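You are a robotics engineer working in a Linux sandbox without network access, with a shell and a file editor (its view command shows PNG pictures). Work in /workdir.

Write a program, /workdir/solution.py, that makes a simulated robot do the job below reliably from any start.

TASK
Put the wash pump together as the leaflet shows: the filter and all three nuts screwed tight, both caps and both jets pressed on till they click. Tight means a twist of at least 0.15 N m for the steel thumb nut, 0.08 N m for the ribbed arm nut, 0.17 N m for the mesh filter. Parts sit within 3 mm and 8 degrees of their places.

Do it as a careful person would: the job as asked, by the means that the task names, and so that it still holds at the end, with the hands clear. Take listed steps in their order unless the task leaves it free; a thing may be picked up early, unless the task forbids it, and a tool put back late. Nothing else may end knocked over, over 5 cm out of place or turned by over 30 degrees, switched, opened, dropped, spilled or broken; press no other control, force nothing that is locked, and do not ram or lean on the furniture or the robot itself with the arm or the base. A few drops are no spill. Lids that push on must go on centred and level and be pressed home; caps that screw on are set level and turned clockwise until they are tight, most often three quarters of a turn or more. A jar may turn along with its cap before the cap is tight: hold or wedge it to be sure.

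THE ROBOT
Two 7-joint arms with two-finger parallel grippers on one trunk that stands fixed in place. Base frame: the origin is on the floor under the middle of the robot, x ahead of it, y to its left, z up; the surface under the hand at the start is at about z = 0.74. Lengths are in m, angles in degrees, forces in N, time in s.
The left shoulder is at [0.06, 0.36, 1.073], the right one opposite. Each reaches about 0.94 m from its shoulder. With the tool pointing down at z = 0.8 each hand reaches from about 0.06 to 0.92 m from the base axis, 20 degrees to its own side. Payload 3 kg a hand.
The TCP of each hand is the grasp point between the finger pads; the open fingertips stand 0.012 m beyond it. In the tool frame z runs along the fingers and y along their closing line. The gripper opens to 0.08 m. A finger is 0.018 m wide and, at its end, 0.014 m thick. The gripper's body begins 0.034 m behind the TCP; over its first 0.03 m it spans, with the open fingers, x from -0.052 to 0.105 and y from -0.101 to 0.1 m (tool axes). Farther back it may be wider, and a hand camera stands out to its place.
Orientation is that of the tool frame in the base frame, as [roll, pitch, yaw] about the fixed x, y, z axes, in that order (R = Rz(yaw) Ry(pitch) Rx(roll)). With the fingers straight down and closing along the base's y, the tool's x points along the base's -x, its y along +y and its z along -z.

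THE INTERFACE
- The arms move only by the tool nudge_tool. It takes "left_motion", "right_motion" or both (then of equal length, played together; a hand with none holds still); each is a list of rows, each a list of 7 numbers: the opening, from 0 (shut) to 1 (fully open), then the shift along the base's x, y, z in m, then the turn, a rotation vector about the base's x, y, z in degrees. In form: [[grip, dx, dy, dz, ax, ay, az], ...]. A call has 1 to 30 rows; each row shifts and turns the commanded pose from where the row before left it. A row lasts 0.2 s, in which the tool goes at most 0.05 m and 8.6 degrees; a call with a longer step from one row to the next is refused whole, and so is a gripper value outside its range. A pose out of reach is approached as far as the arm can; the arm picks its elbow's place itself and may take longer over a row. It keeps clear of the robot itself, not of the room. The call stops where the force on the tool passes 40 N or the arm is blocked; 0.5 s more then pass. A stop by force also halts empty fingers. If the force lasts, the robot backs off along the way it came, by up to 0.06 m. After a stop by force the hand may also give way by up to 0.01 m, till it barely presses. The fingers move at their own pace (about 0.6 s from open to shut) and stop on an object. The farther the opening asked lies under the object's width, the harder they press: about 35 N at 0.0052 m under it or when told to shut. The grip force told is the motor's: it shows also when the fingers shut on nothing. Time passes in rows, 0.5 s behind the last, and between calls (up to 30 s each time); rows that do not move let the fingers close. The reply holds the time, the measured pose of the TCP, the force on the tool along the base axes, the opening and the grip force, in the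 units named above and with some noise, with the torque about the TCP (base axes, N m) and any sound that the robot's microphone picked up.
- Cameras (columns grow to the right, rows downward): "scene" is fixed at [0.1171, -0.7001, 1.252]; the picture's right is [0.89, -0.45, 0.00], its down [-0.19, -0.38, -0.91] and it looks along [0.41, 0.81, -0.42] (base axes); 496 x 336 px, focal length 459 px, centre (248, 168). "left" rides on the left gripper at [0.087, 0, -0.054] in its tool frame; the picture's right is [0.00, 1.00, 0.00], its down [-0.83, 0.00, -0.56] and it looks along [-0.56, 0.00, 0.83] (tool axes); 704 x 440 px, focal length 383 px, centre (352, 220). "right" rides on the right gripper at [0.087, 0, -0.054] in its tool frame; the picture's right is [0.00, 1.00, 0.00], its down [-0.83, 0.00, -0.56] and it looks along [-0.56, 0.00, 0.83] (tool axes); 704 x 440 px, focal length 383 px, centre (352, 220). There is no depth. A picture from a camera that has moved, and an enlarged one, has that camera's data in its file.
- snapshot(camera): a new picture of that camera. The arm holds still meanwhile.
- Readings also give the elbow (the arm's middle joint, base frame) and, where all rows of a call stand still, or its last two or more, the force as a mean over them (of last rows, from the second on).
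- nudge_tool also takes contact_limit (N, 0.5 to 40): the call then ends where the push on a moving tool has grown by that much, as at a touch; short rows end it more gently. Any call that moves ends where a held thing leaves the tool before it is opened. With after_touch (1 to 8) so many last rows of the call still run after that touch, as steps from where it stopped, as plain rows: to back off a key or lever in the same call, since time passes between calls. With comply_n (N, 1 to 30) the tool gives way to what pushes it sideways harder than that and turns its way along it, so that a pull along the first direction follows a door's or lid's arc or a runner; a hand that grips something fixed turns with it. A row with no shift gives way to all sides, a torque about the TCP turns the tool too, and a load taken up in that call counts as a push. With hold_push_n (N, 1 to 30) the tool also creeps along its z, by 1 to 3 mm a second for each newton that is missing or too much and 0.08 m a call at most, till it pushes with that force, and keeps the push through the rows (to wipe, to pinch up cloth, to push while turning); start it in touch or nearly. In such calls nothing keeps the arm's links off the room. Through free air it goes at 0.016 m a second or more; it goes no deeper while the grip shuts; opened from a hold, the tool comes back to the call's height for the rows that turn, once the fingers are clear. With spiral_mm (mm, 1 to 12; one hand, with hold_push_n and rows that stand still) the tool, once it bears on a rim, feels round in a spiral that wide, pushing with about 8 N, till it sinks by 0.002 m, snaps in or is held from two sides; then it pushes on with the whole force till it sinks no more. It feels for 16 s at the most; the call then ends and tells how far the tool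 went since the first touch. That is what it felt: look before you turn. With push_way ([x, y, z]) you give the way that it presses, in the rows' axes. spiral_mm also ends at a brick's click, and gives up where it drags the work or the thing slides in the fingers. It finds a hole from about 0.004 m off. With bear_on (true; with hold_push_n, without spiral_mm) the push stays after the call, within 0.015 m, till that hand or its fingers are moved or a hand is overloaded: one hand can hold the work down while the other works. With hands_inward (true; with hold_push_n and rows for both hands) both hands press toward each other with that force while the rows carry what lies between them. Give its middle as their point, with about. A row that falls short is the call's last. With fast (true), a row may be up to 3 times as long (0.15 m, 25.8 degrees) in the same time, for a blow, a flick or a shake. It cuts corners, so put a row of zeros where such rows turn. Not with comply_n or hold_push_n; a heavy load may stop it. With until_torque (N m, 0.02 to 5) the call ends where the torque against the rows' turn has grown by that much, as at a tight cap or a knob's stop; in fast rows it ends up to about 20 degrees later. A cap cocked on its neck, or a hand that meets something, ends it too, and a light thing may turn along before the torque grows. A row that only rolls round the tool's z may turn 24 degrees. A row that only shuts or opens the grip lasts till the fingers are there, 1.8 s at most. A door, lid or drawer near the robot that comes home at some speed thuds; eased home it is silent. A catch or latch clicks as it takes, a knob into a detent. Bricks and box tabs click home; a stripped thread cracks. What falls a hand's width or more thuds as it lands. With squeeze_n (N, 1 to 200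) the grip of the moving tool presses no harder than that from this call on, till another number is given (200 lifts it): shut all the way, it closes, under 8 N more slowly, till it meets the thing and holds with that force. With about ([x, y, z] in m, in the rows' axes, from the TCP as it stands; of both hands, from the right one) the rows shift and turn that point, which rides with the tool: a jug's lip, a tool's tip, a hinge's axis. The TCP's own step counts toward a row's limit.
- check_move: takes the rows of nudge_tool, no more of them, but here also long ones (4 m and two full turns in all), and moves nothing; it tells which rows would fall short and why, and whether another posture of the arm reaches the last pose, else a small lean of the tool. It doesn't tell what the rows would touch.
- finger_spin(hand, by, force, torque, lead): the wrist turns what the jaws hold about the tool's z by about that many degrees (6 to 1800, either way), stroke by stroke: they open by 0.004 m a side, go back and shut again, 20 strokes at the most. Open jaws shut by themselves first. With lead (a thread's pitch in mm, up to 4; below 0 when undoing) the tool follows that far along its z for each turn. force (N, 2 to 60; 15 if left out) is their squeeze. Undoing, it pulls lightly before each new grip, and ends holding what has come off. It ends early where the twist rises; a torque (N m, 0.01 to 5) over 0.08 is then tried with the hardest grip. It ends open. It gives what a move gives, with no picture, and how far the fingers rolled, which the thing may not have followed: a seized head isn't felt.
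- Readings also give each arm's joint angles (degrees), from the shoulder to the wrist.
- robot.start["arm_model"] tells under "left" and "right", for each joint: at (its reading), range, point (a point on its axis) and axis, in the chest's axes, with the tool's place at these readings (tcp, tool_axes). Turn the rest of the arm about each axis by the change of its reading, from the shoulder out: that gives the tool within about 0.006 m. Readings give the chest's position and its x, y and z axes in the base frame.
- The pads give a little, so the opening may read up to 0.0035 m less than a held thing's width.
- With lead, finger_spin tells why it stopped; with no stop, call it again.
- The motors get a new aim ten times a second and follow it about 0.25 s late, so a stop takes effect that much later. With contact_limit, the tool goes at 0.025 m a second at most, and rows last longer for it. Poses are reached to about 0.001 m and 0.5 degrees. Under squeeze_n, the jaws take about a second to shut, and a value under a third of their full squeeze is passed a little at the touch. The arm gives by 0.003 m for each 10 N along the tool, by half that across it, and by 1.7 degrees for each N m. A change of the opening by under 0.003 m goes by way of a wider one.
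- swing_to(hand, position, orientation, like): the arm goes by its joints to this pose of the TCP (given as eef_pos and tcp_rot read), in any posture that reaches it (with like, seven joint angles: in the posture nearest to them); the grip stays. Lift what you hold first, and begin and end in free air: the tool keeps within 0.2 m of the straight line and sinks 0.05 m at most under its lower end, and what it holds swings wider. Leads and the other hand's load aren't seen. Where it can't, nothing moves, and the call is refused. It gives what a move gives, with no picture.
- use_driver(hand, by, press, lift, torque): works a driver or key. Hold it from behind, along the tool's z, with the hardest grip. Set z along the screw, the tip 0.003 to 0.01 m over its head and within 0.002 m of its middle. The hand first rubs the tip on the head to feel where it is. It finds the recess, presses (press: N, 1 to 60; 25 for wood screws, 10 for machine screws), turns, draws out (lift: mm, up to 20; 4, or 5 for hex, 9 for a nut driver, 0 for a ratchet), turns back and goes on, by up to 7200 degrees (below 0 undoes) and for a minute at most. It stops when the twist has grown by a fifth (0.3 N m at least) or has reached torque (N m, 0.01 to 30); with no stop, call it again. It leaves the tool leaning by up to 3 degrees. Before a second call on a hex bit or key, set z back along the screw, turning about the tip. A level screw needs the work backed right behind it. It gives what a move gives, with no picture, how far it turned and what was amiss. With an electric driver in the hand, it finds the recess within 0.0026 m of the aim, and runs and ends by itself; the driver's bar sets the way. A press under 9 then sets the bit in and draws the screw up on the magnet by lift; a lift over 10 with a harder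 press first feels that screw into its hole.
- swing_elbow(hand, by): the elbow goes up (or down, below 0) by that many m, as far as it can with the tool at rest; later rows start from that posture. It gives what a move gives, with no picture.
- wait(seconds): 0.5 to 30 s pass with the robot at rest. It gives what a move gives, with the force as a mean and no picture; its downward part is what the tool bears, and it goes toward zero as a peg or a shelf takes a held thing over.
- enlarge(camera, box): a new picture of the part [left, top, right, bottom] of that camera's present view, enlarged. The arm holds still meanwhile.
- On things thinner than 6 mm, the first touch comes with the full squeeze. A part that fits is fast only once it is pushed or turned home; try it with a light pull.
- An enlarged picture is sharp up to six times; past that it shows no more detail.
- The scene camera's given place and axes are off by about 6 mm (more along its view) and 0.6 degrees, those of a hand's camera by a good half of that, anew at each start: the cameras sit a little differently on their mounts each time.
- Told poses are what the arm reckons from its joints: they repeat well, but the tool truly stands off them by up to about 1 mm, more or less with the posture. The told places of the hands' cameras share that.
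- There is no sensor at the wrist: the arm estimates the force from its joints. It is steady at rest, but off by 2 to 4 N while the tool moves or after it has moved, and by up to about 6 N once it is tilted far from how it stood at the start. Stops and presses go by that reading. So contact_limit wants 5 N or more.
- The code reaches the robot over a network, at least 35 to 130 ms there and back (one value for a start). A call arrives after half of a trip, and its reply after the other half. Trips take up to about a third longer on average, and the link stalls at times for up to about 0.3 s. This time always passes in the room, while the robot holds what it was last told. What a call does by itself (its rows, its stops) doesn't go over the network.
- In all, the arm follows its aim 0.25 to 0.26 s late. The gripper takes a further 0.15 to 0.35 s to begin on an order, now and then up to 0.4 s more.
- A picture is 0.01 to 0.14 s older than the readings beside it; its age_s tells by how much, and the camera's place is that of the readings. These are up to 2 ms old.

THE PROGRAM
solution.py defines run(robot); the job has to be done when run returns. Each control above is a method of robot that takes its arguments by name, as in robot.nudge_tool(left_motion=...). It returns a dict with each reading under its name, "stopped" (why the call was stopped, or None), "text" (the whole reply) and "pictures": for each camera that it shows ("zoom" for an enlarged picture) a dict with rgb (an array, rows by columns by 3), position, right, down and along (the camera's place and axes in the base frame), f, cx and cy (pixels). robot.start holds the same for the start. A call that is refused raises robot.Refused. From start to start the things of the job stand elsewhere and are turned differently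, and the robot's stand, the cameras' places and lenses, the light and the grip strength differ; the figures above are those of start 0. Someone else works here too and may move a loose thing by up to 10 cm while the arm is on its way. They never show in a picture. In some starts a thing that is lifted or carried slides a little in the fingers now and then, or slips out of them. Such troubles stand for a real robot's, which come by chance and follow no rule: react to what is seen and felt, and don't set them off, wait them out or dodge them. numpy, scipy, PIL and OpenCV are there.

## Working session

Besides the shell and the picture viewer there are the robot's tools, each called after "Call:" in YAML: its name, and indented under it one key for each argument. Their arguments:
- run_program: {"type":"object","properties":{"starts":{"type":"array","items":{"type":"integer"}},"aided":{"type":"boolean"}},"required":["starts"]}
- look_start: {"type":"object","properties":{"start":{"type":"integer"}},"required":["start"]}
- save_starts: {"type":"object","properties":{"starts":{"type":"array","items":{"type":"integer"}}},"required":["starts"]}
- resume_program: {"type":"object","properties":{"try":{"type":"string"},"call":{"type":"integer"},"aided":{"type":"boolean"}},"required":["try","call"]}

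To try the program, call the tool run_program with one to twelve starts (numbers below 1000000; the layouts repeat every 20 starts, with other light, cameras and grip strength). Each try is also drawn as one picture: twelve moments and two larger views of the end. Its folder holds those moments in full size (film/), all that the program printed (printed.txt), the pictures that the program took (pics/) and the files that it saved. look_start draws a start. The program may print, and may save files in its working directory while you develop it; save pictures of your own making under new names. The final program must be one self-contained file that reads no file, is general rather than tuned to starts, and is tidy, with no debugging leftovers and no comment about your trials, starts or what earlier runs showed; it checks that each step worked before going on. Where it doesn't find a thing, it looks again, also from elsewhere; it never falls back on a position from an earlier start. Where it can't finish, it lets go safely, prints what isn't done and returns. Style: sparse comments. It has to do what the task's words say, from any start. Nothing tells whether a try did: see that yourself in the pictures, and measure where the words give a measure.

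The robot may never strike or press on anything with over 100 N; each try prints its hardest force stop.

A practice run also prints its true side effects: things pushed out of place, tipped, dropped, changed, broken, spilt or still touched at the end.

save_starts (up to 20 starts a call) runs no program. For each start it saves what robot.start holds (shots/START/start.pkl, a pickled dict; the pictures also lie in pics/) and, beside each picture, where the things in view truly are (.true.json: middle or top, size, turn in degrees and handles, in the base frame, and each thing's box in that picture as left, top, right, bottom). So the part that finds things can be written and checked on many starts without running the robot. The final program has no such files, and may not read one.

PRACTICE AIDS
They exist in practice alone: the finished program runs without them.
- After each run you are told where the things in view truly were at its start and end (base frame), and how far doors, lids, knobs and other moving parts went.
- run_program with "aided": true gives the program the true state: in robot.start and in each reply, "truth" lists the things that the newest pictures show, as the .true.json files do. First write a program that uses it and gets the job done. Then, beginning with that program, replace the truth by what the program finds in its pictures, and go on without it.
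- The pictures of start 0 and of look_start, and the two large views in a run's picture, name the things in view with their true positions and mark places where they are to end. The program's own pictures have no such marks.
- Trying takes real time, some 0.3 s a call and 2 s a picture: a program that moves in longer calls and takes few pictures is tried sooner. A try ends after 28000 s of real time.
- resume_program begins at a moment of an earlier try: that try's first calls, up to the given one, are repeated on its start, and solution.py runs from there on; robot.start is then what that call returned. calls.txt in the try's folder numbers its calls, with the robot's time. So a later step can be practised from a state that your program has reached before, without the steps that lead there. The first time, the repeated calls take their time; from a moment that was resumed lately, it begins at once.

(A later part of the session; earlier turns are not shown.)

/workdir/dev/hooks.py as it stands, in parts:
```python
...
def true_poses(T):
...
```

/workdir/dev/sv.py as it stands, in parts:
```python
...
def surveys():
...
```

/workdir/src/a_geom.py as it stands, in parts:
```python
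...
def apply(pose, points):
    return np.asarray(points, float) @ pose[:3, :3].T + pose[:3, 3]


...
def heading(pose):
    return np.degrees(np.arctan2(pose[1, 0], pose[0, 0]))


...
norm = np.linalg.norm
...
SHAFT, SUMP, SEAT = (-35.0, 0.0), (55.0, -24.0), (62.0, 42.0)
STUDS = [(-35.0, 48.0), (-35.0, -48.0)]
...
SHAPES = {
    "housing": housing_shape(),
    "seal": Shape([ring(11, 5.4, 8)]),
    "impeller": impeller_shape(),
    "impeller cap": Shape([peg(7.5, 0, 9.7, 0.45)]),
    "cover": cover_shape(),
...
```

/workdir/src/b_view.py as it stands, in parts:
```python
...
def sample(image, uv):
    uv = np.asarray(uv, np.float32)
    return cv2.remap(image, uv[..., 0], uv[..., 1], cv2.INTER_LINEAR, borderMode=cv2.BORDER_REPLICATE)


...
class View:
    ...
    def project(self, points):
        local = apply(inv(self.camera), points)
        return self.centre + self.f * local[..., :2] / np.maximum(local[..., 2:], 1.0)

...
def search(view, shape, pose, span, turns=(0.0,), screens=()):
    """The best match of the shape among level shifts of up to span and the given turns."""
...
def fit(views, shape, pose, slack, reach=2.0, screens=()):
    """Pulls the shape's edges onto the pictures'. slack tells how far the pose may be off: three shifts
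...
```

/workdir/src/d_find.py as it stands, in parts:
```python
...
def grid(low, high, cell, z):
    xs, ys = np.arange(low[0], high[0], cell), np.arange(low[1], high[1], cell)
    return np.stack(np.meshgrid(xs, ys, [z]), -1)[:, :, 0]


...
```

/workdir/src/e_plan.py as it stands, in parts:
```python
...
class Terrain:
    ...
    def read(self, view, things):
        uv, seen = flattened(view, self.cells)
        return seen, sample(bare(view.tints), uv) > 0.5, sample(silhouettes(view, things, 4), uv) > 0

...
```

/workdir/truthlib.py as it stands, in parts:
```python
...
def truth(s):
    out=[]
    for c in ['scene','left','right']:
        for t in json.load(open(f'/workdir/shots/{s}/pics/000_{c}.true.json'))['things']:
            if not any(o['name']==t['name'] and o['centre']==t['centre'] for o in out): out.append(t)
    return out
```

```bash
cd /workdir && cat src/d_find.py src/e_plan.py
```

```text
# ---------------------------------------------------------------- finding things on the mat

# The heights at which a thing shows its outline best, and its colour against the mat's: brightness, red, blue.
LOOKS = {
    "housing": ([30.0], (0.0, 0.08, 0.17)),
    "seal": ([8.0], (-0.5, 0.44, -0.11)),
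    "impeller": ([2.0], (0.15, 0.1, 0.08)),
    "impeller cap": ([9.5], (-0.15, 0.39, 0.67)),
    "cover": ([3.8], (-0.4, -0.32, 0.6)),
    "thumb nut": ([17.8], (0.3, 0.09, 0.13)),
    "valve": ([13.6, 33.5], (-1.1, 0.04, 0.08)),
    "valve cap": ([23.8], (0.03, 0.58, 0.35)),
    "filter": ([45.6], (-0.85, 0.07, 0.11)),
    "strainer": ([22.6], (0.25, -0.01, 0.2)),
    "thrust ring": ([9.8], (0.0, 0.19, -0.75)),
    "spray arm": ([9.1], (0.4, 0.09, 0.13)),
    "arm nut": ([15.4], (-0.65, 0.09, 0.14)),
    "jet": ([10.2], (-0.15, 0.5, -0.46)),
}
AREA = np.array([[120.0, -620.0], [1040.0, 620.0]])


def likeness(tints, colour):
    off = tints - np.float32(colour)
    spread = 0.045 + 0.2 * np.hypot(*colour[1:])
    return np.exp(-0.5 * ((off[..., 0] / 0.4) ** 2 + (off[..., 1] ** 2 + off[..., 2] ** 2) / spread ** 2))


def bare(tints):
    """How surely each pixel shows the mat."""
    off = np.hypot(tints[..., 1] + tints[..., 2], 0.6 * (tints[..., 1] - tints[..., 2]))
    return np.clip((0.15 - off) / 0.05, 0, 1) * (tints[..., 0] > -0.8)


def grid(low, high, cell, z):
    xs, ys = np.arange(low[0], high[0], cell), np.arange(low[1], high[1], cell)
    return np.stack(np.meshgrid(xs, ys, [z]), -1)[:, :, 0]


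def flattened(view, points):
    """Where the points of a level grid lie in the picture, and which of them it shows."""
    uv = view.project(points).astype(np.float32)
    return uv, cv2.remap(view.open_pixels, uv[..., 0], uv[..., 1], cv2.INTER_NEAREST) > 0


def stencils(shape, level, cell, yaw):
    """The thing's outline, face and surround at that height, as seen from above."""
    size = int((norm(shape.half) if shape.period else shape.radius) / cell + 12 / cell)
    points = grid([-size * cell] * 2, [(size + 0.5) * cell] * 2, cell, level - 0.7)
    face = shape.holds(apply(frame(yaw=-yaw), points)).astype(np.uint8)
    edges = shape.edges[abs(shape.edges[:, 2] - level) < 1.6]
    places, along = apply(frame(yaw=yaw), edges[:, :3]), apply(frame(yaw=yaw), edges[:, 3:])
    outline = np.zeros(face.shape + (2,), np.float32)
    np.add.at(outline, tuple(np.round(places[:, 1::-1] / cell + size).astype(int).T), -doubled(along[:, :2]) / len(edges))
    body = cv2.fillConvexPoly(face.copy(), cv2.convexHull(cv2.findNonZero(face)), 1)
    away = cv2.distanceTransform(1 - body, cv2.DIST_L2, 3) * cell
    surround = (away > 3) & (away < 9)
    return outline, np.float32(face / face.sum()), np.float32(surround / surround.sum())


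def match(views, shape, colour, points, cell, yaws):
    """How well the thing would explain the pictures at each point of a level grid, and at which yaw."""
    layers, counts = np.zeros(points.shape[:2] + (4,), np.float32), np.full(points.shape[:2], 1e-3, np.float32)
    for view in views:
        uv, seen = flattened(view, points)
        tints = sample(view.tints, uv)
        field = edge_field(sample(view.image, uv), 3 * view.grain + 2)
        layers += np.dstack([field, likeness(tints, colour), bare(tints)]) * seen[..., None]
        counts += seen
    layers = [np.ascontiguousarray(layers[..., k] / counts) for k in range(4)]
    best, best_yaw = np.zeros(counts.shape, np.float32), np.zeros(counts.shape)
    for yaw in yaws:
        outline, face, surround = stencils(shape, points[0, 0, 2] - TABLE, cell, yaw)
        edge = sum(cv2.filter2D(layers[k], -1, np.ascontiguousarray(outline[..., k])) for k in (0, 1))
        score = np.maximum(edge, 0) * cv2.filter2D(layers[2], -1, face) * (0.25 + cv2.filter2D(layers[3], -1, surround))
        best_yaw[score > best] = yaw
        best = np.maximum(best, score)
    return best, best_yaw


def spot(views, name, count=5):
    """The likeliest places of a thing in one hand's pictures, as (score, pose)."""
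    shape, (levels, colour) = SHAPES[name], LOOKS[name]
    cell, yaws = (2.5, range(0, shape.period, 4)) if shape.period >= 180 else (1.25, [0])
    middles = np.array([view.aim_point() for view in views])
    low, high = np.maximum(middles.min(0) - 330, AREA[0]), np.minimum(middles.max(0) + 330, AREA[1])
    scores = 1.0
    for level in levels:
        points = grid(low, high, cell, TABLE + level)
        score, yaw = match(views, shape, colour, points, cell, yaws)
        scores = scores * cv2.dilate(score, np.ones((len(levels),) * 2)) ** (1 / len(levels))
    found = []
    for _ in range(count):
        row, col = np.unravel_index(scores.argmax(), scores.shape)
        found.append((float(scores[row, col]), frame(*points[row, col, :2], TABLE, yaw[row, col])))
        cv2.circle(scores, (int(col), int(row)), int(max(shape.half.min(), 14) / cell), 0, -1)
    return found


# ---------------------------------------------------------------- keeping clear

def silhouettes(view, things, margin):
    """The pixels that the things cover, with a margin in mm."""
    mask = np.zeros(view.rgb.shape[:2], np.uint8)
    for shape, pose in things:
        feet = shape.tops * [1, 1, 0]
        uv = view.project(apply(pose, np.vstack([shape.tops, feet])))
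        hull = cv2.convexHull(np.clip(uv, -3000, 3000).astype(np.int32))
        cv2.fillConvexPoly(mask, hull, 1)
        cv2.polylines(mask, [hull], True, 1, int(min(2 * margin / view.pixel(pose[:3, 3]), 99)) + 1)
    return mask


class Terrain:
    """The mat, and whatever stands on or beside it that is not part of the job."""
    CELL = 4.0

    def __init__(self, views, things):
        self.cells = grid(*AREA, self.CELL, TABLE)
        mat, strange, shown = np.zeros((3, *self.cells.shape[:2]), bool)
        for view in views:
            seen, empty, known = self.read(view, things)
            mat, strange, shown = mat | seen & empty, strange | seen & ~empty & ~known, shown | seen
        blocked = cv2.morphologyEx(np.uint8(~mat & (strange | ~shown)), cv2.MORPH_OPEN, np.ones((2, 2), np.uint8))
        self.free = blocked == 0

        # What rises behind the mat may be a leaning leaflet; what lies beside it is taken for a mound.
        index = np.arange(blocked.shape[1])
        last_free = np.maximum.accumulate(np.where(self.free, index, -1), axis=1)
        behind = np.where(last_free < 0, 0, index - last_free)
        beside = cv2.distanceTransform(blocked, cv2.DIST_L2, 3)
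        depth = np.where(self.free.sum(1, keepdims=True) * self.CELL > 200, behind, beside) * self.CELL
        heights = np.minimum(18 + 1.5 * depth, 270)
        self.tops = (self.cells + heights[..., None] * [0, 0, 1])[depth > 0]

    def read(self, view, things):
        uv, seen = flattened(view, self.cells)
        return seen, sample(bare(view.tints), uv) > 0.5, sample(silhouettes(view, things, 4), uv) > 0

    def changed(self, view, things, near):
        """Whether the picture shows something new on the mat near that point."""
        seen, empty, known = self.read(view, things)
        doubtful = cv2.dilate(np.uint8(~self.free), np.ones((19, 19), np.uint8)) > 0
        new = seen & ~empty & ~known & ~doubtful & (norm(self.cells[..., :2] - near[:2], axis=2) < 120)
        return cv2.erode(np.uint8(new), np.ones((3, 3), np.uint8)).any()

    def room(self, things):
        """Each cell's distance from the nearest thing or edge."""
        free = np.uint8(self.free)
        for shape, pose in things:
            cols, rows = np.round((apply(pose, shape.tops)[:, :2] - AREA[0]) / self.CELL).astype(int).T
            free[np.clip(rows, 0, free.shape[0] - 1), np.clip(cols, 0, free.shape[1] - 1)] = 0
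        return cv2.distanceTransform(free, cv2.DIST_L2, 5) * self.CELL


def hand_boxes(opening):
    """The hand's underside: from x, to x, from |y|, to |y|, height."""
    inner = opening / 2
    return np.array([(-9, 9, inner, inner + 14.5, -12), (-10, 10, inner, inner + 21, 5), (-11, 11, inner, inner + 27, 14),
                     (-21, 21, 0, 102, 34), (-33, 33, 0, 105, 56), (28, 53, 0, 18, 42), (-106, -73, 0, 23, 46),
                     (-75, 0, 0, 16, 60), (-55, 55, 0, 55, 100)])


def clearances(tops, point, opening, yaws, sight=0.0):
    """The room that the upright hand has at that point for each yaw, up to 12 mm. Whatever would
    hide a thing of radius sight from the camera counts against it as well."""
    tops = tops - point
    tops = tops[(np.hypot(tops[:, 0], tops[:, 1]) < 125) & (tops[:, 2] > -20)]
    x0, x1, y0, y1, low = hand_boxes(opening).T[..., None]
    over = np.maximum(low - tops[:, 2], 0) * 2
    rooms = []
    for yaw in yaws:
        x, y, z = apply(frame(yaw=-yaw), tops).T
        dx, dy = np.maximum(np.maximum(x0 - x, x - x1), 0), np.maximum(np.maximum(y0 - abs(y), abs(y) - y1), 0)
        gaps = np.sqrt(dx ** 2 + dy ** 2 + over ** 2)
        room = gaps.min(initial=12.0) - np.log1p(np.sum(gaps == 0))
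        hidden = (abs(y) < sight) & (x < -sight) & (x > -90) & (z > -x - sight - 12)
        rooms.append(room * (1 - 0.4 * min(hidden.sum() / 12, 1)) if room > 0 else room)
    return np.array(rooms)
```

```bash
cd /workdir && cat dev/hooks.py dev/proto.py dev/x1.py mk.sh
```

```text
# ======== dev hooks
import os, pickle, time
_fit = fit
_count = [0]
SAVE = True
def overlay(view, shape, pose, screens=(), col=(255, 0, 0), im=None):
    im = view.rgb.copy() if im is None else im
    e = view.edges_of(shape, pose, screens)
    if len(e):
        for u, v in view.project(apply(pose, e[:, :3])):
            cv2.circle(im, (int(u * 16), int(v * 16)), 9, col, -1, cv2.LINE_AA, 4)
    return im
def fit(views, shape, pose, slack, reach=2.0, screens=()):
    out, share = _fit(views, shape, pose, slack, reach, screens)
    if SAVE:
        name = [k for k, s in SHAPES.items() if s is shape][0].replace(' ', '')
        _count[0] += 1
        im = np.ascontiguousarray(overlay(views[-1], shape, out, screens)[::-1, ::-1, ::-1])
        cv2.putText(im, '%.2f' % share, (3, 430), 0, 0.6, (0, 255, 255), 2)
        os.makedirs('fits', exist_ok=True); cv2.imwrite('fits/%03d_%s.jpg' % (_count[0], name), im)
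    return out, share
def show(T):
    return '(%.2f %.2f %.2f | %.2f %.2f %.1f)' % (*T[:3, 3], np.degrees(-T[1, 2]), np.degrees(T[0, 2]), heading(T))
NAMES = {'pump housing': 'housing', 'shaft seal': 'seal', 'pump impeller': 'impeller', 'pump cover': 'cover', 'spare spray arm': 'spray arm', 'drain valve': 'valve',
         'coarse strainer': 'strainer', 'steel thumb nut': 'thumb nut', 'ribbed arm nut': 'arm nut', 'spray jet': 'jet', 'mesh filter': 'filter'}
def true_poses(T):
    out = []
    for t in T:
        n = NAMES.get(t['name'], t['name'])
        P = frame(t['centre'][0] * 1000, t['centre'][1] * 1000, t['foot_top_z'][0] * 1000, t['yaw'])
        if n == 'housing': P = P @ frame(0, -10)
        out.append((n, P))
    return out

T0 = time.time()
GRASP = {  # TCP height over the foot, width, squeeze
 'seal': (14.5, 22, 6), 'impeller': (22.5, 16, 15), 'impeller cap': (14.5, 15, 20), 'cover': (54, 18, 25), 'thumb nut': (23.5, 23.7, 15), 'valve': (34, 10, 15),
 'valve cap': (22, 31, 25), 'filter': (45, 52, 20), 'strainer': (38.5, 16, 15), 'thrust ring': (14.5, 30, 15), 'spray arm': (15, 34, 25), 'arm nut': (17, 29.4, 15), 'jet': (15, 16, 20)}
def tr(r, *names):
    for t in r.get('truth', []):
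        if any(n in t['name'] for n in names): print('   TRUTH', {k: v for k, v in t.items() if k not in ('box', 'size')})
def brief(h, r):
    extra = [l for l in r['text'].split('\n') if not l.startswith(('left_', 'right_', 'chest', 'clock')) and 'joints allow' not in l]
    extra = [l for l in extra if l != r['stopped']]
    return '[%d] ' % (time.time() - T0) + 't%.1f %s gap %.1f gf %.0f F%s T%s stop=%s %s' % (r['clock'], show(h.pose), h.gap, r[h.name + '_grip_force'], r[h.name + '_ft_force'], r[h.name + '_ft_torque'], (r['stopped'] or '')[:110], extra)
class Proto:
    def __init__(s, robot, state=None):
        s.robot = robot; s.readings = dict(robot.start)
        if 'arm_model' not in robot.start: robot.start['arm_model'] = pickle.load(open('/workdir/shots/0/start.pkl', 'rb'))['arm_model']
        s.H = {n: Hand(robot, n, s.readings) for n in ('left', 'right')}
        cal = pickle.load(open('/workdir/dev/cal0.pkl', 'rb'))
        for n, h in s.H.items(): h.mount = cal[n][0]; h.follow(True)
        s.housing = cal['right'][1]; s.fitted = []; s.held = None
        import sys; sys.path.insert(0, '/workdir'); import truthlib
        s.loose = true_poses(truthlib.truth(0))
        if state:
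            s.housing, s.fitted, s.held = pickle.load(open(state, 'rb'))
    def save(s, f): pickle.dump((s.housing, s.fitted, s.held), open(f, 'wb'))
    def park(s, h):
        p = h.aim.copy(); p[2, 3] = TABLE + 190
        h.move(p, frame(380, 480 * h.side, TABLE + 230))
    def go(s, h, goal, **kw):
        a = h.aim.copy(); a[2, 3] = max(a[2, 3], TABLE + 180); b = goal.copy(); b[2, 3] = TABLE + 180
        return h.move(a, b, goal, **kw)
    def pick(s, h, name, yaw, k=0, rel=False):
        shape = SHAPES[name]; pose = [p for n, p in s.loose if n == name][k]; z, w, sq = GRASP[name]
        s.go(h, frame(*pose[:2, 3], TABLE + 150, yaw + rel * heading(pose)), opening=w + 16)
        r = h.call('snapshot', camera=h.name)
        c = [p for n, p in true_poses(r.get('truth', [])) if n == name and p[2, 3] < TABLE + 3]
        if c: pose = min(c, key=lambda p: norm(p[:2, 3] - pose[:2, 3]))
        if rel: yaw += heading(pose)
        h.move(frame(*pose[:2, 3], TABLE + shape.height + 50, yaw))
        v = h.look(corners(shape, pose), 12)
        pose = search(v, shape, pose, 8)
        pose, q = fit([v], shape, pose, (5, 5, .4, .05, .05, 3 if shape.period else 0))
        print(name, 'on table', show(pose), '%.2f' % q)
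        g = frame(*pose[:2, 3], pose[2, 3] + z, yaw)
        h.move(moved(g, (0, 0, 15)), g); print('  down', brief(h, h.readings | {'text': '', 'stopped': None}))
        r = h.grip(0, squeeze_n=sq); print('  shut', brief(h, r))
        held = inv(h.pose) @ pose; held[1, 3] = 0
        h.move(moved(g, (0, 0, 60)))
        s.held = (name, held); s.inhand(h)
    def inhand(s, h, v=None):
        name, held = s.held; shape = SHAPES[name]
        v = v or h.look(corners(shape, h.pose @ held), 4)
        pose, q = fit([v], shape, v.tool @ held, (.7, .7, .7, .25, .25, 2 if shape.period else 0), 1.5)
        print('  in hand', show(held), '->', show(inv(v.tool) @ pose), '%.2f gap %.1f' % (q, h.gap))
        s.held = (name, inv(v.tool) @ pose)
    def screens(s, h):
        return [(SHAPES[n], s.housing @ p) for n, p in s.fitted] + ([(SHAPES[s.held[0]], h.pose @ s.held[1])] if s.held else [])
    def see_housing(s, h):
        v = h.look()
        p = search(v, SHAPES['housing'], s.housing, 5, screens=s.screens(h))
        s.housing, q = fit([v], SHAPES['housing'], p, (3, 3, 1, .15, .15, 1), screens=s.screens(h))
        print('  housing', show(s.housing), '%.2f' % q); return v
    def goal(s, at, z, yaw):
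        """hand pose putting the held part's foot at at,z (housing frame); yaw = hand yaw"""
        name, held = s.held; shape = SHAPES[name]
        py = yaw + heading(held)
        if shape.period: py += wrap(heading(s.housing) - py, shape.period)
        return frame(*apply(s.housing, (*at, z)), py) @ inv(held)
    def over(s, h, at, entry, yaw):
        s.go(h, s.goal(at, entry + 22, yaw)); s.see_housing(h); s.inhand(h)
        h.move(s.goal(at, entry + 3, yaw)); print('  over', s.foot(h))
    def foot(s, h): return show(inv(s.housing) @ h.pose @ s.held[1])
    def lower(s, h, at, z, yaw, limit=6, pace=2):
        r = h.move(s.goal(at, z, yaw), pace=pace, contact_limit=limit); print('  lower', s.foot(h), brief(h, r)); return r
    def push(s, h, n, rows=5, **kw):
        r = h.play([REST] * rows, hold_push_n=n, **kw); print('  push', n, s.foot(h), brief(h, r)); return r
    def release(s, h, at, z, by=5, up=50):
        r = h.grip(max(h.gap, GRASP[s.held[0]][1]) + by); print('  open', brief(h, r))
        name = s.held[0]; shape = SHAPES[name]
        pose = frame(*apply(s.housing, (*at, z)), heading(h.pose @ s.held[1])); s.held = None
        h.move(moved(h.aim, (0, 0, up)))
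        v = h.look(corners(shape, pose), 15)
        pose, q = fit([v], shape, pose, (.3, .3, 3, 1, 1, 2 if shape.period else 0), 2, s.screens(h) + [(SHAPES['housing'], s.housing)])
        print('  left at', show(inv(s.housing) @ pose), '%.2f' % q)
        s.fitted.append((name, inv(s.housing) @ pose))

def calibrate(hand, housing):
    shape, sights = SHAPES['housing'], []
    middle = apply(housing, (0, 0, DECK))
    easy = hand.easy_yaw(middle)
    for turn, pitch, distance in ((-100, 0, 200), (-45, 22, 210), (20, -10, 200), (80, 0, 190)):
        hand.move(aimed_at(middle, distance, easy - hand.side * turn, pitch))
        view = hand.look()
        t = time.time()
        pose = search(view, shape, housing, 14, (-2, 0, 2))
        pose, share = fit([view], shape, pose, (5, 5, 5, 1, 1, 2), 3.0)
        print(hand.name, show(pose), share, view.grain, time.time() - t)
        sights.append((view.tool, inv(view.camera) @ pose @ frame(z=DECK)))
    def place(x):
        return moved(MOUNT, x[:3], x[3:6]), moved(housing, x[6:9], (0, 0, x[9]))
    def misfit(x):
        mount, pose = place(x); pose = pose @ frame(z=DECK)
        out = [x[:3] / 3, x[3:6] / 0.5, [x[8] / 1.0]]
        for tool, seen in sights:
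            other = tool @ mount @ seen
            out += [(other[:3, 3] - pose[:3, 3]) / 0.15, turn_between(pose, other) / 0.08]
        return np.concatenate(out)
    r = least_squares(misfit, np.zeros(10))
    hand.mount, pose = place(r.x)
    print(np.round(r.x, 2), show(pose), np.round(r.fun[7:].reshape(-1, 6), 1))
    return pose

def run(robot):
    readings = dict(robot.start)
    H = {n: Hand(robot, n, readings) for n in ('left', 'right')}
    P = true_poses(robot.start['truth']); housing = dict(P)['housing']
    H['left'].move(frame(400, 500, 1000))
    out = {}
    for n in ('right', 'left'):
        h = H[n]
        pose = calibrate(h, housing); out[n] = (h.mount, pose)
        h.move(frame(400, 500 * h.side, 1000))
    pickle.dump(out, open('/workdir/dev/cal0.pkl', 'wb'))
#!/bin/bash
cd /workdir; cat src/a_geom.py src/b_view.py src/c_hand.py dev/hooks.py dev/proto.py dev/$1.py > solution.py
```

View /workdir/start0/pics/000_scene.png

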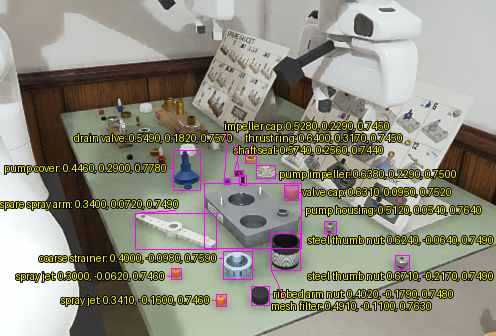

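```bash
cd /workdir && cat dev/x8.py dev/x9.py dev/x10.py dev/x11.py dev/sv.py dev/c2.py dev/c3.py truthlib.py; ls runs; python3 -c "
import truthlib
for t in truthlib.truth(0): print(t)
"
```

```text
def run(robot):
    s = Proto(robot, '/workdir/dev/st2.pkl'); L, R = s.H['left'], s.H['right']
    R.opening = 29
    g = frame(*apply(s.housing, (*STUDS[0], 58)), 4 + 36)
    R.move(g)
    turn = [((0, 0, 0), (0, 0, -24))] * 3; back = [((0, 0, 0), (0, 0, 24))] * 3
    for k in range(20):
        r = R.play([(*REST, 0)] + turn + [REST, (*REST, 29)] + back + [REST], until_torque=0.12, squeeze_n=15); print(k, brief(R, r))
        tr(R.call('snapshot', camera='right'), 'thumb', 'housing')
        if r['stopped']: break
    print(r['text'])
    s.save('/workdir/dev/st3.pkl')

def nut(R):
    r = R.call('snapshot', camera='right')
    return [(t['yaw'], t['foot_top_z'][0]) for t in r['truth'] if ('thumb' in t['name'] and t['centre'][2] > .77) or 'housing' in t['name']]
def tz(R, n=6):
    v = [R.call('wait', seconds=0.5)['right_ft_torque'][2] for _ in range(n)]
    return '%.3f+-%.3f' % (np.mean(v), np.std(v))
def run(robot):
    s = Proto(robot, '/workdir/dev/st2.pkl'); L, R = s.H['left'], s.H['right']
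    R.grip(29)
    g = frame(*apply(s.housing, (*STUDS[0], 57.5)), 4 + 36)
    R.move(g)
    turn = [((0, 0, 0), (0, 0, -24))] * 3; back = [((0, 0, 0), (0, 0, 24))] * 3
    last = None
    for k in range(16):
        r = R.play([(*REST, 0)] + turn + [REST], squeeze_n=8); t = tz(R, 2); n = nut(R); print(k, brief(R, r), t, n)
        R.play([(*REST, 29)] + back + [REST])
        if last is not None and abs(wrap(n[1][0] - last + 72)) > 30: break
        last = n[1][0]
    for sq in (8, 12, 16, 22, 200):
        R.move(g); t0 = tz(R, 4); R.grip(0, squeeze_n=sq); print('squeeze', sq, t0, tz(R, 4))
        for k in range(4):
            r = R.play([((0, 0, 0), (0, 0, -8))] * 2 + [REST]); print('  ', brief(R, r), tz(R, 4), nut(R))
        R.grip(29); print('  open', tz(R, 4), nut(R))

def part(R, name):
    r = R.call('snapshot', camera=R.name)
    return [(t['yaw'], t['foot_top_z'][0], t['tilt']) for t in r['truth'] if name in t['name'] or 'housing' in t['name']]
def run(robot):
    s = Proto(robot, '/workdir/dev/st2.pkl'); L, R = s.H['left'], s.H['right']
    s.held = None; R.opening = 29
    R.move(moved(R.aim, (0, 0, 80))); s.park(R)
    s.pick(L, 'valve', -30); s.over(L, SEAT, 38, -60); s.lower(L, SEAT, 14, -60); print(part(L, 'drain')); s.release(L, SEAT, 20); print(part(L, 'drain'))
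    s.pick(L, 'valve cap', -30); s.over(L, SEAT, 54, -60); s.lower(L, SEAT, 26, -60); print(part(L, 'valve cap'))
    for k in range(8):
        r = L.play([((0, 0, -1), (0, 0, 0)), REST, REST]); print(k, s.foot(L), brief(L, r))
        if 'snap' in r['text'] or r['left_ft_force'][2] > 25: break
    s.release(L, SEAT, 30); print(part(L, 'valve cap'))
    s.park(L)
    s.pick(R, 'filter', 60); s.over(R, SUMP, 30, 120); s.lower(R, SUMP, 8, 120); print(part(R, 'filter'))
    s.save('/workdir/dev/st4.pkl')

def run(robot):
    readings = dict(robot.start)
    H = {n: Hand(robot, n, readings) for n in ('left', 'right')}
    out = []
    H['left'].move(frame(380, 500, 1060))
    for n in ('right', 'left'):
        h = H[n]
        for x in (740, 570, 400):
            h.move(aimed_at((x, 200 * h.side, TABLE), 420, 0, 22))
            r = h.call('snapshot', camera=n); p = r['pictures'][n]
            out.append(dict(hand=n, tool=h.pose, gap=h.gap, pic={k: p[k] for k in ('rgb', 'f', 'cx', 'cy')}, truth=r['truth']))
            if norm(h.pose[:3, 3] - aimed_at((x, 200 * h.side, TABLE), 420, 0, 22)[:3, 3]) > 3: print('short', n, x)
        if n == 'right': h.move(frame(380, 500 * h.side, 1060))
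    pickle.dump(out, open('survey.pkl', 'wb'))
import pickle,glob,sys,time
sys.path.insert(0,'/workdir'); import truthlib
src=''.join(open('/workdir/'+f).read() for f in sorted(glob.glob('src/*.py',root_dir='/workdir'))+['dev/hooks.py'])
exec(src); SAVE=False
class FH:
    def __init__(s,name): s.name=name; s.mount=MOUNT; s.side=1 if name=='left' else -1
def surveys():
    for f in sorted(glob.glob('/workdir/runs/0[12][90]_start*/survey.pkl')):
        n=int(f.split('start')[1].split('/')[0]); H={k:FH(k) for k in ('left','right')}; V=[]
        T=list(truthlib.truth(n%20))
        for s in pickle.load(open(f,'rb')):
            T+=[t for t in s['truth'] if not any(o['name']==t['name'] and np.hypot(*np.subtract(o['centre'],t['centre'])[:2])<.01 for o in T)]
            h=H[s['hand']]; h.pose=s['tool']; h.gap=s['gap']; V.append(View(h,s['pic']))
        yield n,V,[(k,p) for k,p in true_poses(T) if k in SHAPES]
exec(open('/workdir/dev/sv.py').read())
R={k:[] for k in LOOKS}
part=int(sys.argv[1])
for i,(n,V,T) in enumerate(surveys()):
    if i%2!=part: continue
    t=time.time()
    for k in LOOKS:
        C=sorted(spot(V[:3],k)+spot(V[3:],k),key=lambda c:-c[0])
        tru=[p for m,p in T if m==k]; per=SHAPES[k].period
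        good=lambda c,p: norm(c[1][:2,3]-p[:2,3])<9 and (per<180 or abs(wrap(heading(c[1])-heading(p),per))<8)
        g=min(max([c[0] for c in C if good(c,p)]+[0]) for p in tru)
        b=max([c for c in C if not any(good(c,p) for p in tru)],key=lambda c:c[0])
        R[k].append((n,g,b[0],b[1][:2,3]))
    print(n,round(time.time()-t,1),end='; ')
print()
for k,r in R.items():
    print('%-13s'%k,' '.join('%2d/%-2d'%(100*g,100*b) for n,g,b,p in r),[(n,p.round().tolist()) for n,g,b,p in r if b>.8*g])
exec(open('/workdir/dev/sv.py').read())
ims=[]
for i,(n,V,T) in enumerate(surveys()):
    if n not in (22,26,28,31,36,39): continue
    t=time.time()
    th=[]
    for k,p in T:
        v=max(V,key=lambda v:v.shows(corners(SHAPES[k],p)).sum()-norm(v.aim_point()-p[:2,3])/1000)
        th.append((SHAPES[k],search(v,SHAPES[k],p,10)))
    ter=Terrain(V,th)
    im=np.zeros(ter.free.shape+(3,),np.uint8); im[ter.free]=(90,140,90)
    for tops,col in [(ter.tops,(0,0,1))]+[(apply(p,s.tops),(1,.3,0)) for s,p in th]:
        c,r=np.round((tops[:,:2]-AREA[0])/4).astype(int).T; im[r,c]=np.clip(np.outer(80+(tops[:,2]-TABLE)*1.0,col),0,255)
    im=cv2.resize(np.ascontiguousarray(im.transpose(1,0,2)[::-1,::-1]),None,fx=1.6,fy=1.6,interpolation=0); cv2.putText(im,str(n),(5,20),0,.7,(255,255,255),2); ims.append(im)
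    out=[]
    for j,(k,p) in enumerate(T):
        if k=='housing': continue
        tops=np.vstack([ter.tops]+[apply(q,s.tops) for m,(s,q) in enumerate(th) if m!=j])
        c=clearances(tops,th[j][1][:3,3]+[0,0,max(14.5,SHAPES[k].height)],2*SHAPES[k].radius+8,range(0,360,6),10)
        out.append('%s %.0f/%d'%(k[:6],c.max(),(c>4).sum()))
    print(n,round(time.time()-t,1),out,[ter.changed(v,th,v.aim_point()) for v in V])
cv2.imwrite('/tmp/m.png',np.vstack([np.hstack(ims[:3]),np.hstack(ims[3:])]))
import json,glob,numpy as np
def truth(s):
    out=[]
    for c in ['scene','left','right']:
        for t in json.load(open(f'/workdir/shots/{s}/pics/000_{c}.true.json'))['things']:
            if not any(o['name']==t['name'] and o['centre']==t['centre'] for o in out): out.append(t)
    return out
002_start0
003_start0
004_start0
005_start0
006_start0
007_start0
008_start0
009_start0
010_start0
011_start0
012_start0
013_start0
014_start0
015_start0
016_start0
017_start0
018_start0
018_start1
018_start2
018_start3
018_start4
018_start5
018_start6
018_start7
019_start20
019_start21
019_start22
019_start23
019_start24
019_start25
019_start26
019_start27
019_start28
019_start29
019_start30
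019_start31
020_start32
020_start33
020_start34
020_start35
020_start36
020_start37
020_start38
020_start39
{'name': 'pump housing', 'centre': [0.512, 0.054, 0.764], 'size': [0.19, 0.146, 0.048], 'yaw': -87.0, 'tilt': 0, 'foot_top_z': [0.74, 0.788], 'box': [204, 183, 301, 248]}
{'name': 'shaft seal', 'centre': [0.574, 0.256, 0.744], 'size': [0.022, 0.022, 0.008], 'yaw': 44.0, 'tilt': 0, 'foot_top_z': [0.74, 0.748], 'box': [234, 170, 243, 176]}
{'name': 'pump impeller', 'centre': [0.638, 0.229, 0.75], 'size': [0.05, 0.05, 0.02], 'yaw': -102.0, 'tilt': 0, 'foot_top_z': [0.74, 0.76], 'box': [256, 165, 275, 178]}
{'name': 'pump cover', 'centre': [0.446, 0.29, 0.778], 'size': [0.066, 0.116, 0.076], 'yaw': -16.0, 'tilt': 0, 'foot_top_z': [0.74, 0.816], 'box': [173, 150, 200, 190]}
{'name': 'thrust ring', 'centre': [0.64, 0.317, 0.745], 'size': [0.03, 0.03, 0.01], 'yaw': 58.0, 'tilt': 0, 'foot_top_z': [0.74, 0.75], 'box': [245, 156, 256, 163]}
{'name': 'spare spray arm', 'centre': [0.34, 0.072, 0.749], 'size': [0.2, 0.034, 0.017], 'yaw': -59.0, 'tilt': 0, 'foot_top_z': [0.74, 0.757], 'box': [135, 213, 216, 249]}
{'name': 'drain valve', 'centre': [0.549, 0.182, 0.757], 'size': [0.016, 0.016, 0.034], 'yaw': 37.0, 'tilt': 0, 'foot_top_z': [0.74, 0.774], 'box': [239, 175, 246, 185]}
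{'name': 'coarse strainer', 'centre': [0.4, -0.098, 0.759], 'size': [0.051, 0.051, 0.038], 'yaw': 111.0, 'tilt': 0, 'foot_top_z': [0.74, 0.778], 'box': [223, 251, 252, 279]}
{'name': 'impeller cap', 'centre': [0.528, 0.229, 0.745], 'size': [0.015, 0.015, 0.01], 'yaw': -134.0, 'tilt': 0, 'foot_top_z': [0.74, 0.75], 'box': [224, 178, 230, 184]}
{'name': 'steel thumb nut', 'centre': [0.671, -0.217, 0.749], 'size': [0.024, 0.024, 0.018], 'yaw': -160.0, 'tilt': 0, 'foot_top_z': [0.74, 0.758], 'box': [395, 255, 409, 269]}
{'name': 'steel thumb nut', 'centre': [0.624, -0.064, 0.749], 'size': [0.024, 0.024, 0.018], 'yaw': -11.0, 'tilt': 0, 'foot_top_z': [0.74, 0.758], 'box': [324, 221, 336, 233]}
{'name': 'ribbed arm nut', 'centre': [0.402, -0.179, 0.748], 'size': [0.03, 0.03, 0.016], 'yaw': 88.0, 'tilt': 0, 'foot_top_z': [0.74, 0.756], 'box': [251, 286, 269, 305]}
{'name': 'spray jet', 'centre': [0.341, -0.16, 0.746], 'size': [0.016, 0.016, 0.013], 'yaw': 159.0, 'tilt': 0, 'foot_top_z': [0.74, 0.753], 'box': [216, 294, 226, 306]}
{'name': 'spray jet', 'centre': [0.3, -0.062, 0.746], 'size': [0.016, 0.016, 0.013], 'yaw': -144.0, 'tilt': 0, 'foot_top_z': [0.74, 0.753], 'box': [171, 268, 181, 279]}
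{'name': 'valve cap', 'centre': [0.631, 0.095, 0.752], 'size': [0.031, 0.031, 0.024], 'yaw': -177.0, 'tilt': 0, 'foot_top_z': [0.74, 0.764], 'box': [284, 185, 298, 200]}
{'name': 'mesh filter', 'centre': [0.491, -0.11, 0.763], 'size': [0.052, 0.052, 0.046], 'yaw': -57.0, 'tilt': 0, 'foot_top_z': [0.74, 0.786], 'box': [271, 233, 300, 270]}
```

```bash
cd /workdir && export OPENBLAS_NUM_THREADS=1 && cat > /tmp/r.py <<'E'
exec(open('/workdir/dev/sv.py').read())
S={'L':np.array([60,360.]),'R':np.array([60,-360.])}
for n in range(20):
    T=[(k,p) for k,p in true_poses(truthlib.truth(n)) if k in SHAPES]
    H=dict(T)['housing']
    far=max((min(norm(p[:2,3]-s) for s in S.values()),k) for k,p in T)
    near=min((min(norm(p[:2,3]-s) for s in S.values()),k) for k,p in T)
    sites={'shaft':SHAFT,'sump':SUMP,'seat':SEAT,'s0':STUDS[0],'s1':STUDS[1],'jin':(47,0),'jout':(-117,0)}
    print(n,len(T),'far %.0f %s near %.0f %s'%(*far,*near),'yaw %.0f'%heading(H),' '.join('%s %.0f/%.0f'%(k,*[norm(apply(H,(*v,0))[:2]-s) for s in S.values()]) for k,v in sites.items()))
n,V,T=next(surveys())
H=dict(T)['housing']; ims=[]
for v in (V[1],V[4],V[0],V[2]):
    p=search(v,SHAPES['housing'],H,14,(-2,0,2)); p,q=fit([v],SHAPES['housing'],p,(5,5,5,1,1,2),3)
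    pts=apply(p,grid((-120,-110),(120,110),.5,15.)); im=sample(v.rgb,v.project(pts)); ims.append(im[::-1,:,::-1])
cv2.imwrite('/tmp/m.png',np.vstack([np.hstack(ims[:2]),np.hstack(ims[2:])]))
E
python3 /tmp/r.py; grep -h "heard" runs/01*/printed.txt | head -5 | cut -c1-400
```

```text
0 16 far 637 thumb nut near 345 jet yaw -87 shaft 517/628 sump 556/552 seat 610/602 s0 557/665 s1 479/594 jin 568/576 jout 475/686
1 16 far 635 filter near 279 jet yaw -78 shaft 652/568 sump 714/522 seat 756/586 s0 682/613 s1 625/522 jin 720/547 jout 588/599
2 16 far 788 valve near 308 thrust ring yaw -90 shaft 621/733 sump 642/659 seat 703/711 s0 665/770 s1 577/696 jin 659/683 jout 592/787
3 16 far 581 strainer near 293 jet yaw -90 shaft 559/603 sump 598/528 seat 652/579 s0 599/640 s1 521/567 jin 610/552 jout 516/659
4 16 far 672 valve cap near 239 arm nut yaw -171 shaft 564/592 sump 487/532 seat 536/488 s0 600/569 s1 531/618 jin 510/524 jout 624/664
5 16 far 676 impeller cap near 315 filter yaw -92 shaft 617/632 sump 651/561 seat 707/614 s0 658/671 s1 577/595 jin 664/585 jout 577/686
6 16 far 718 valve cap near 305 thumb nut yaw -90 shaft 660/585 sump 705/523 seat 756/582 s0 697/627 s1 624/544 jin 716/548 jout 610/630
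7 16 far 732 jet near 296 thumb nut yaw -87 shaft 572/643 sump 610/572 seat 665/625 s0 613/681 s1 534/606 jin 623/596 jout 530/696
8 16 far 779 valve near 390 spray arm yaw 98 shaft 695/683 sump 661/744 seat 602/690 s0 659/639 s1 732/728 jin 645/719 jout 751/656
9 16 far 726 jet near 335 seal yaw -94 shaft 539/654 sump 564/572 seat 623/617 s0 583/687 s1 496/622 jin 579/595 jout 509/717
10 16 far 619 valve cap near 334 filter yaw -78 shaft 600/604 sump 657/549 seat 702/611 s0 633/648 s1 570/561 jin 664/574 jout 542/643
11 16 far 790 valve cap near 345 thumb nut yaw -88 shaft 711/630 sump 755/575 seat 806/636 s0 748/674 s1 675/587 jin 766/600 jout 661/668
12 16 far 693 valve near 304 spray arm yaw -94 shaft 602/577 sump 640/504 seat 694/556 s0 642/615 s1 563/541 jin 653/528 jout 559/633
13 16 far 658 valve cap near 254 thrust ring yaw -90 shaft 532/636 sump 565/558 seat 621/607 s0 573/672 s1 491/603 jin 578/582 jout 494/696
14 16 far 688 valve near 283 filter yaw 153 shaft 663/618 sump 570/598 seat 578/535 s0 673/578 s1 656/659 jin 582/579 jout 744/665
15 16 far 682 valve cap near 323 thumb nut yaw -77 shaft 622/570 sump 684/521 seat 725/584 s0 652/615 s1 594/525 jin 689/546 jout 558/604
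16 16 far 588 valve near 265 seal yaw -91 shaft 565/608 sump 602/533 seat 657/584 s0 606/645 s1 526/573 jin 615/557 jout 524/666
17 16 far 726 arm nut near 253 thumb nut yaw -88 shaft 511/594 sump 553/516 seat 605/566 s0 549/629 s1 473/560 jin 564/540 jout 465/653
18 16 far 700 filter near 308 jet yaw -87 shaft 610/631 sump 651/565 seat 704/621 s0 649/672 s1 572/592 jin 662/589 jout 564/680
19 15 far 681 valve cap near 284 seal yaw -83 shaft 539/575 sump 592/507 seat 639/563 s0 574/615 s1 507/537 jin 600/532 jout 485/626
  lower (-34.83 0.70 39.61 | 0.19 0.10 -48.1) t50.9 (497.80 88.00 794.60 | 0.89 -3.30 -0.1) gap 14.2 gf 20 F[1.7, -0.3, -2.8] T[0.05, -0.27, 0.06] stop=stopped in row 3 (left hand): the force on the tool changed by as much as was asked; the commanded pose now lies on the row's line, as far along as the tool got ['heard: snap', "stopped in row 3 (left hand): the force on the tool changed by as much
  open t59.4 (499.50 87.40 791.40 | 0.79 -3.50 -0.1) gap 20.2 gf 0 F[-0.4, 0.8, 1.7] T[0.07, -0.15, -0.04] stop=None ['heard: pop']
38 (-35.05 -0.11 40.28 | -0.02 -0.30 85.7) t61.5 (498.10 88.40 794.80 | -0.30 0.00 -0.3) gap 14.2 gf 20 F[0.4, 1.3, 7.4] T[-0.09, -0.28, 0.04] stop=None ['heard: snap']
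7 (60.33 42.05 28.54 | -0.66 1.43 -121.2) [813] t593.2 (545.80 -2.80 791.10 | 0.06 -0.31 -60.0) gap 30.4 gf 21 F[-6.2, 11.5, 18.5] T[-0.02, -0.07, -0.04] stop= ['heard: snap', 'stops so far: 1, the hardest at 40 N']
```

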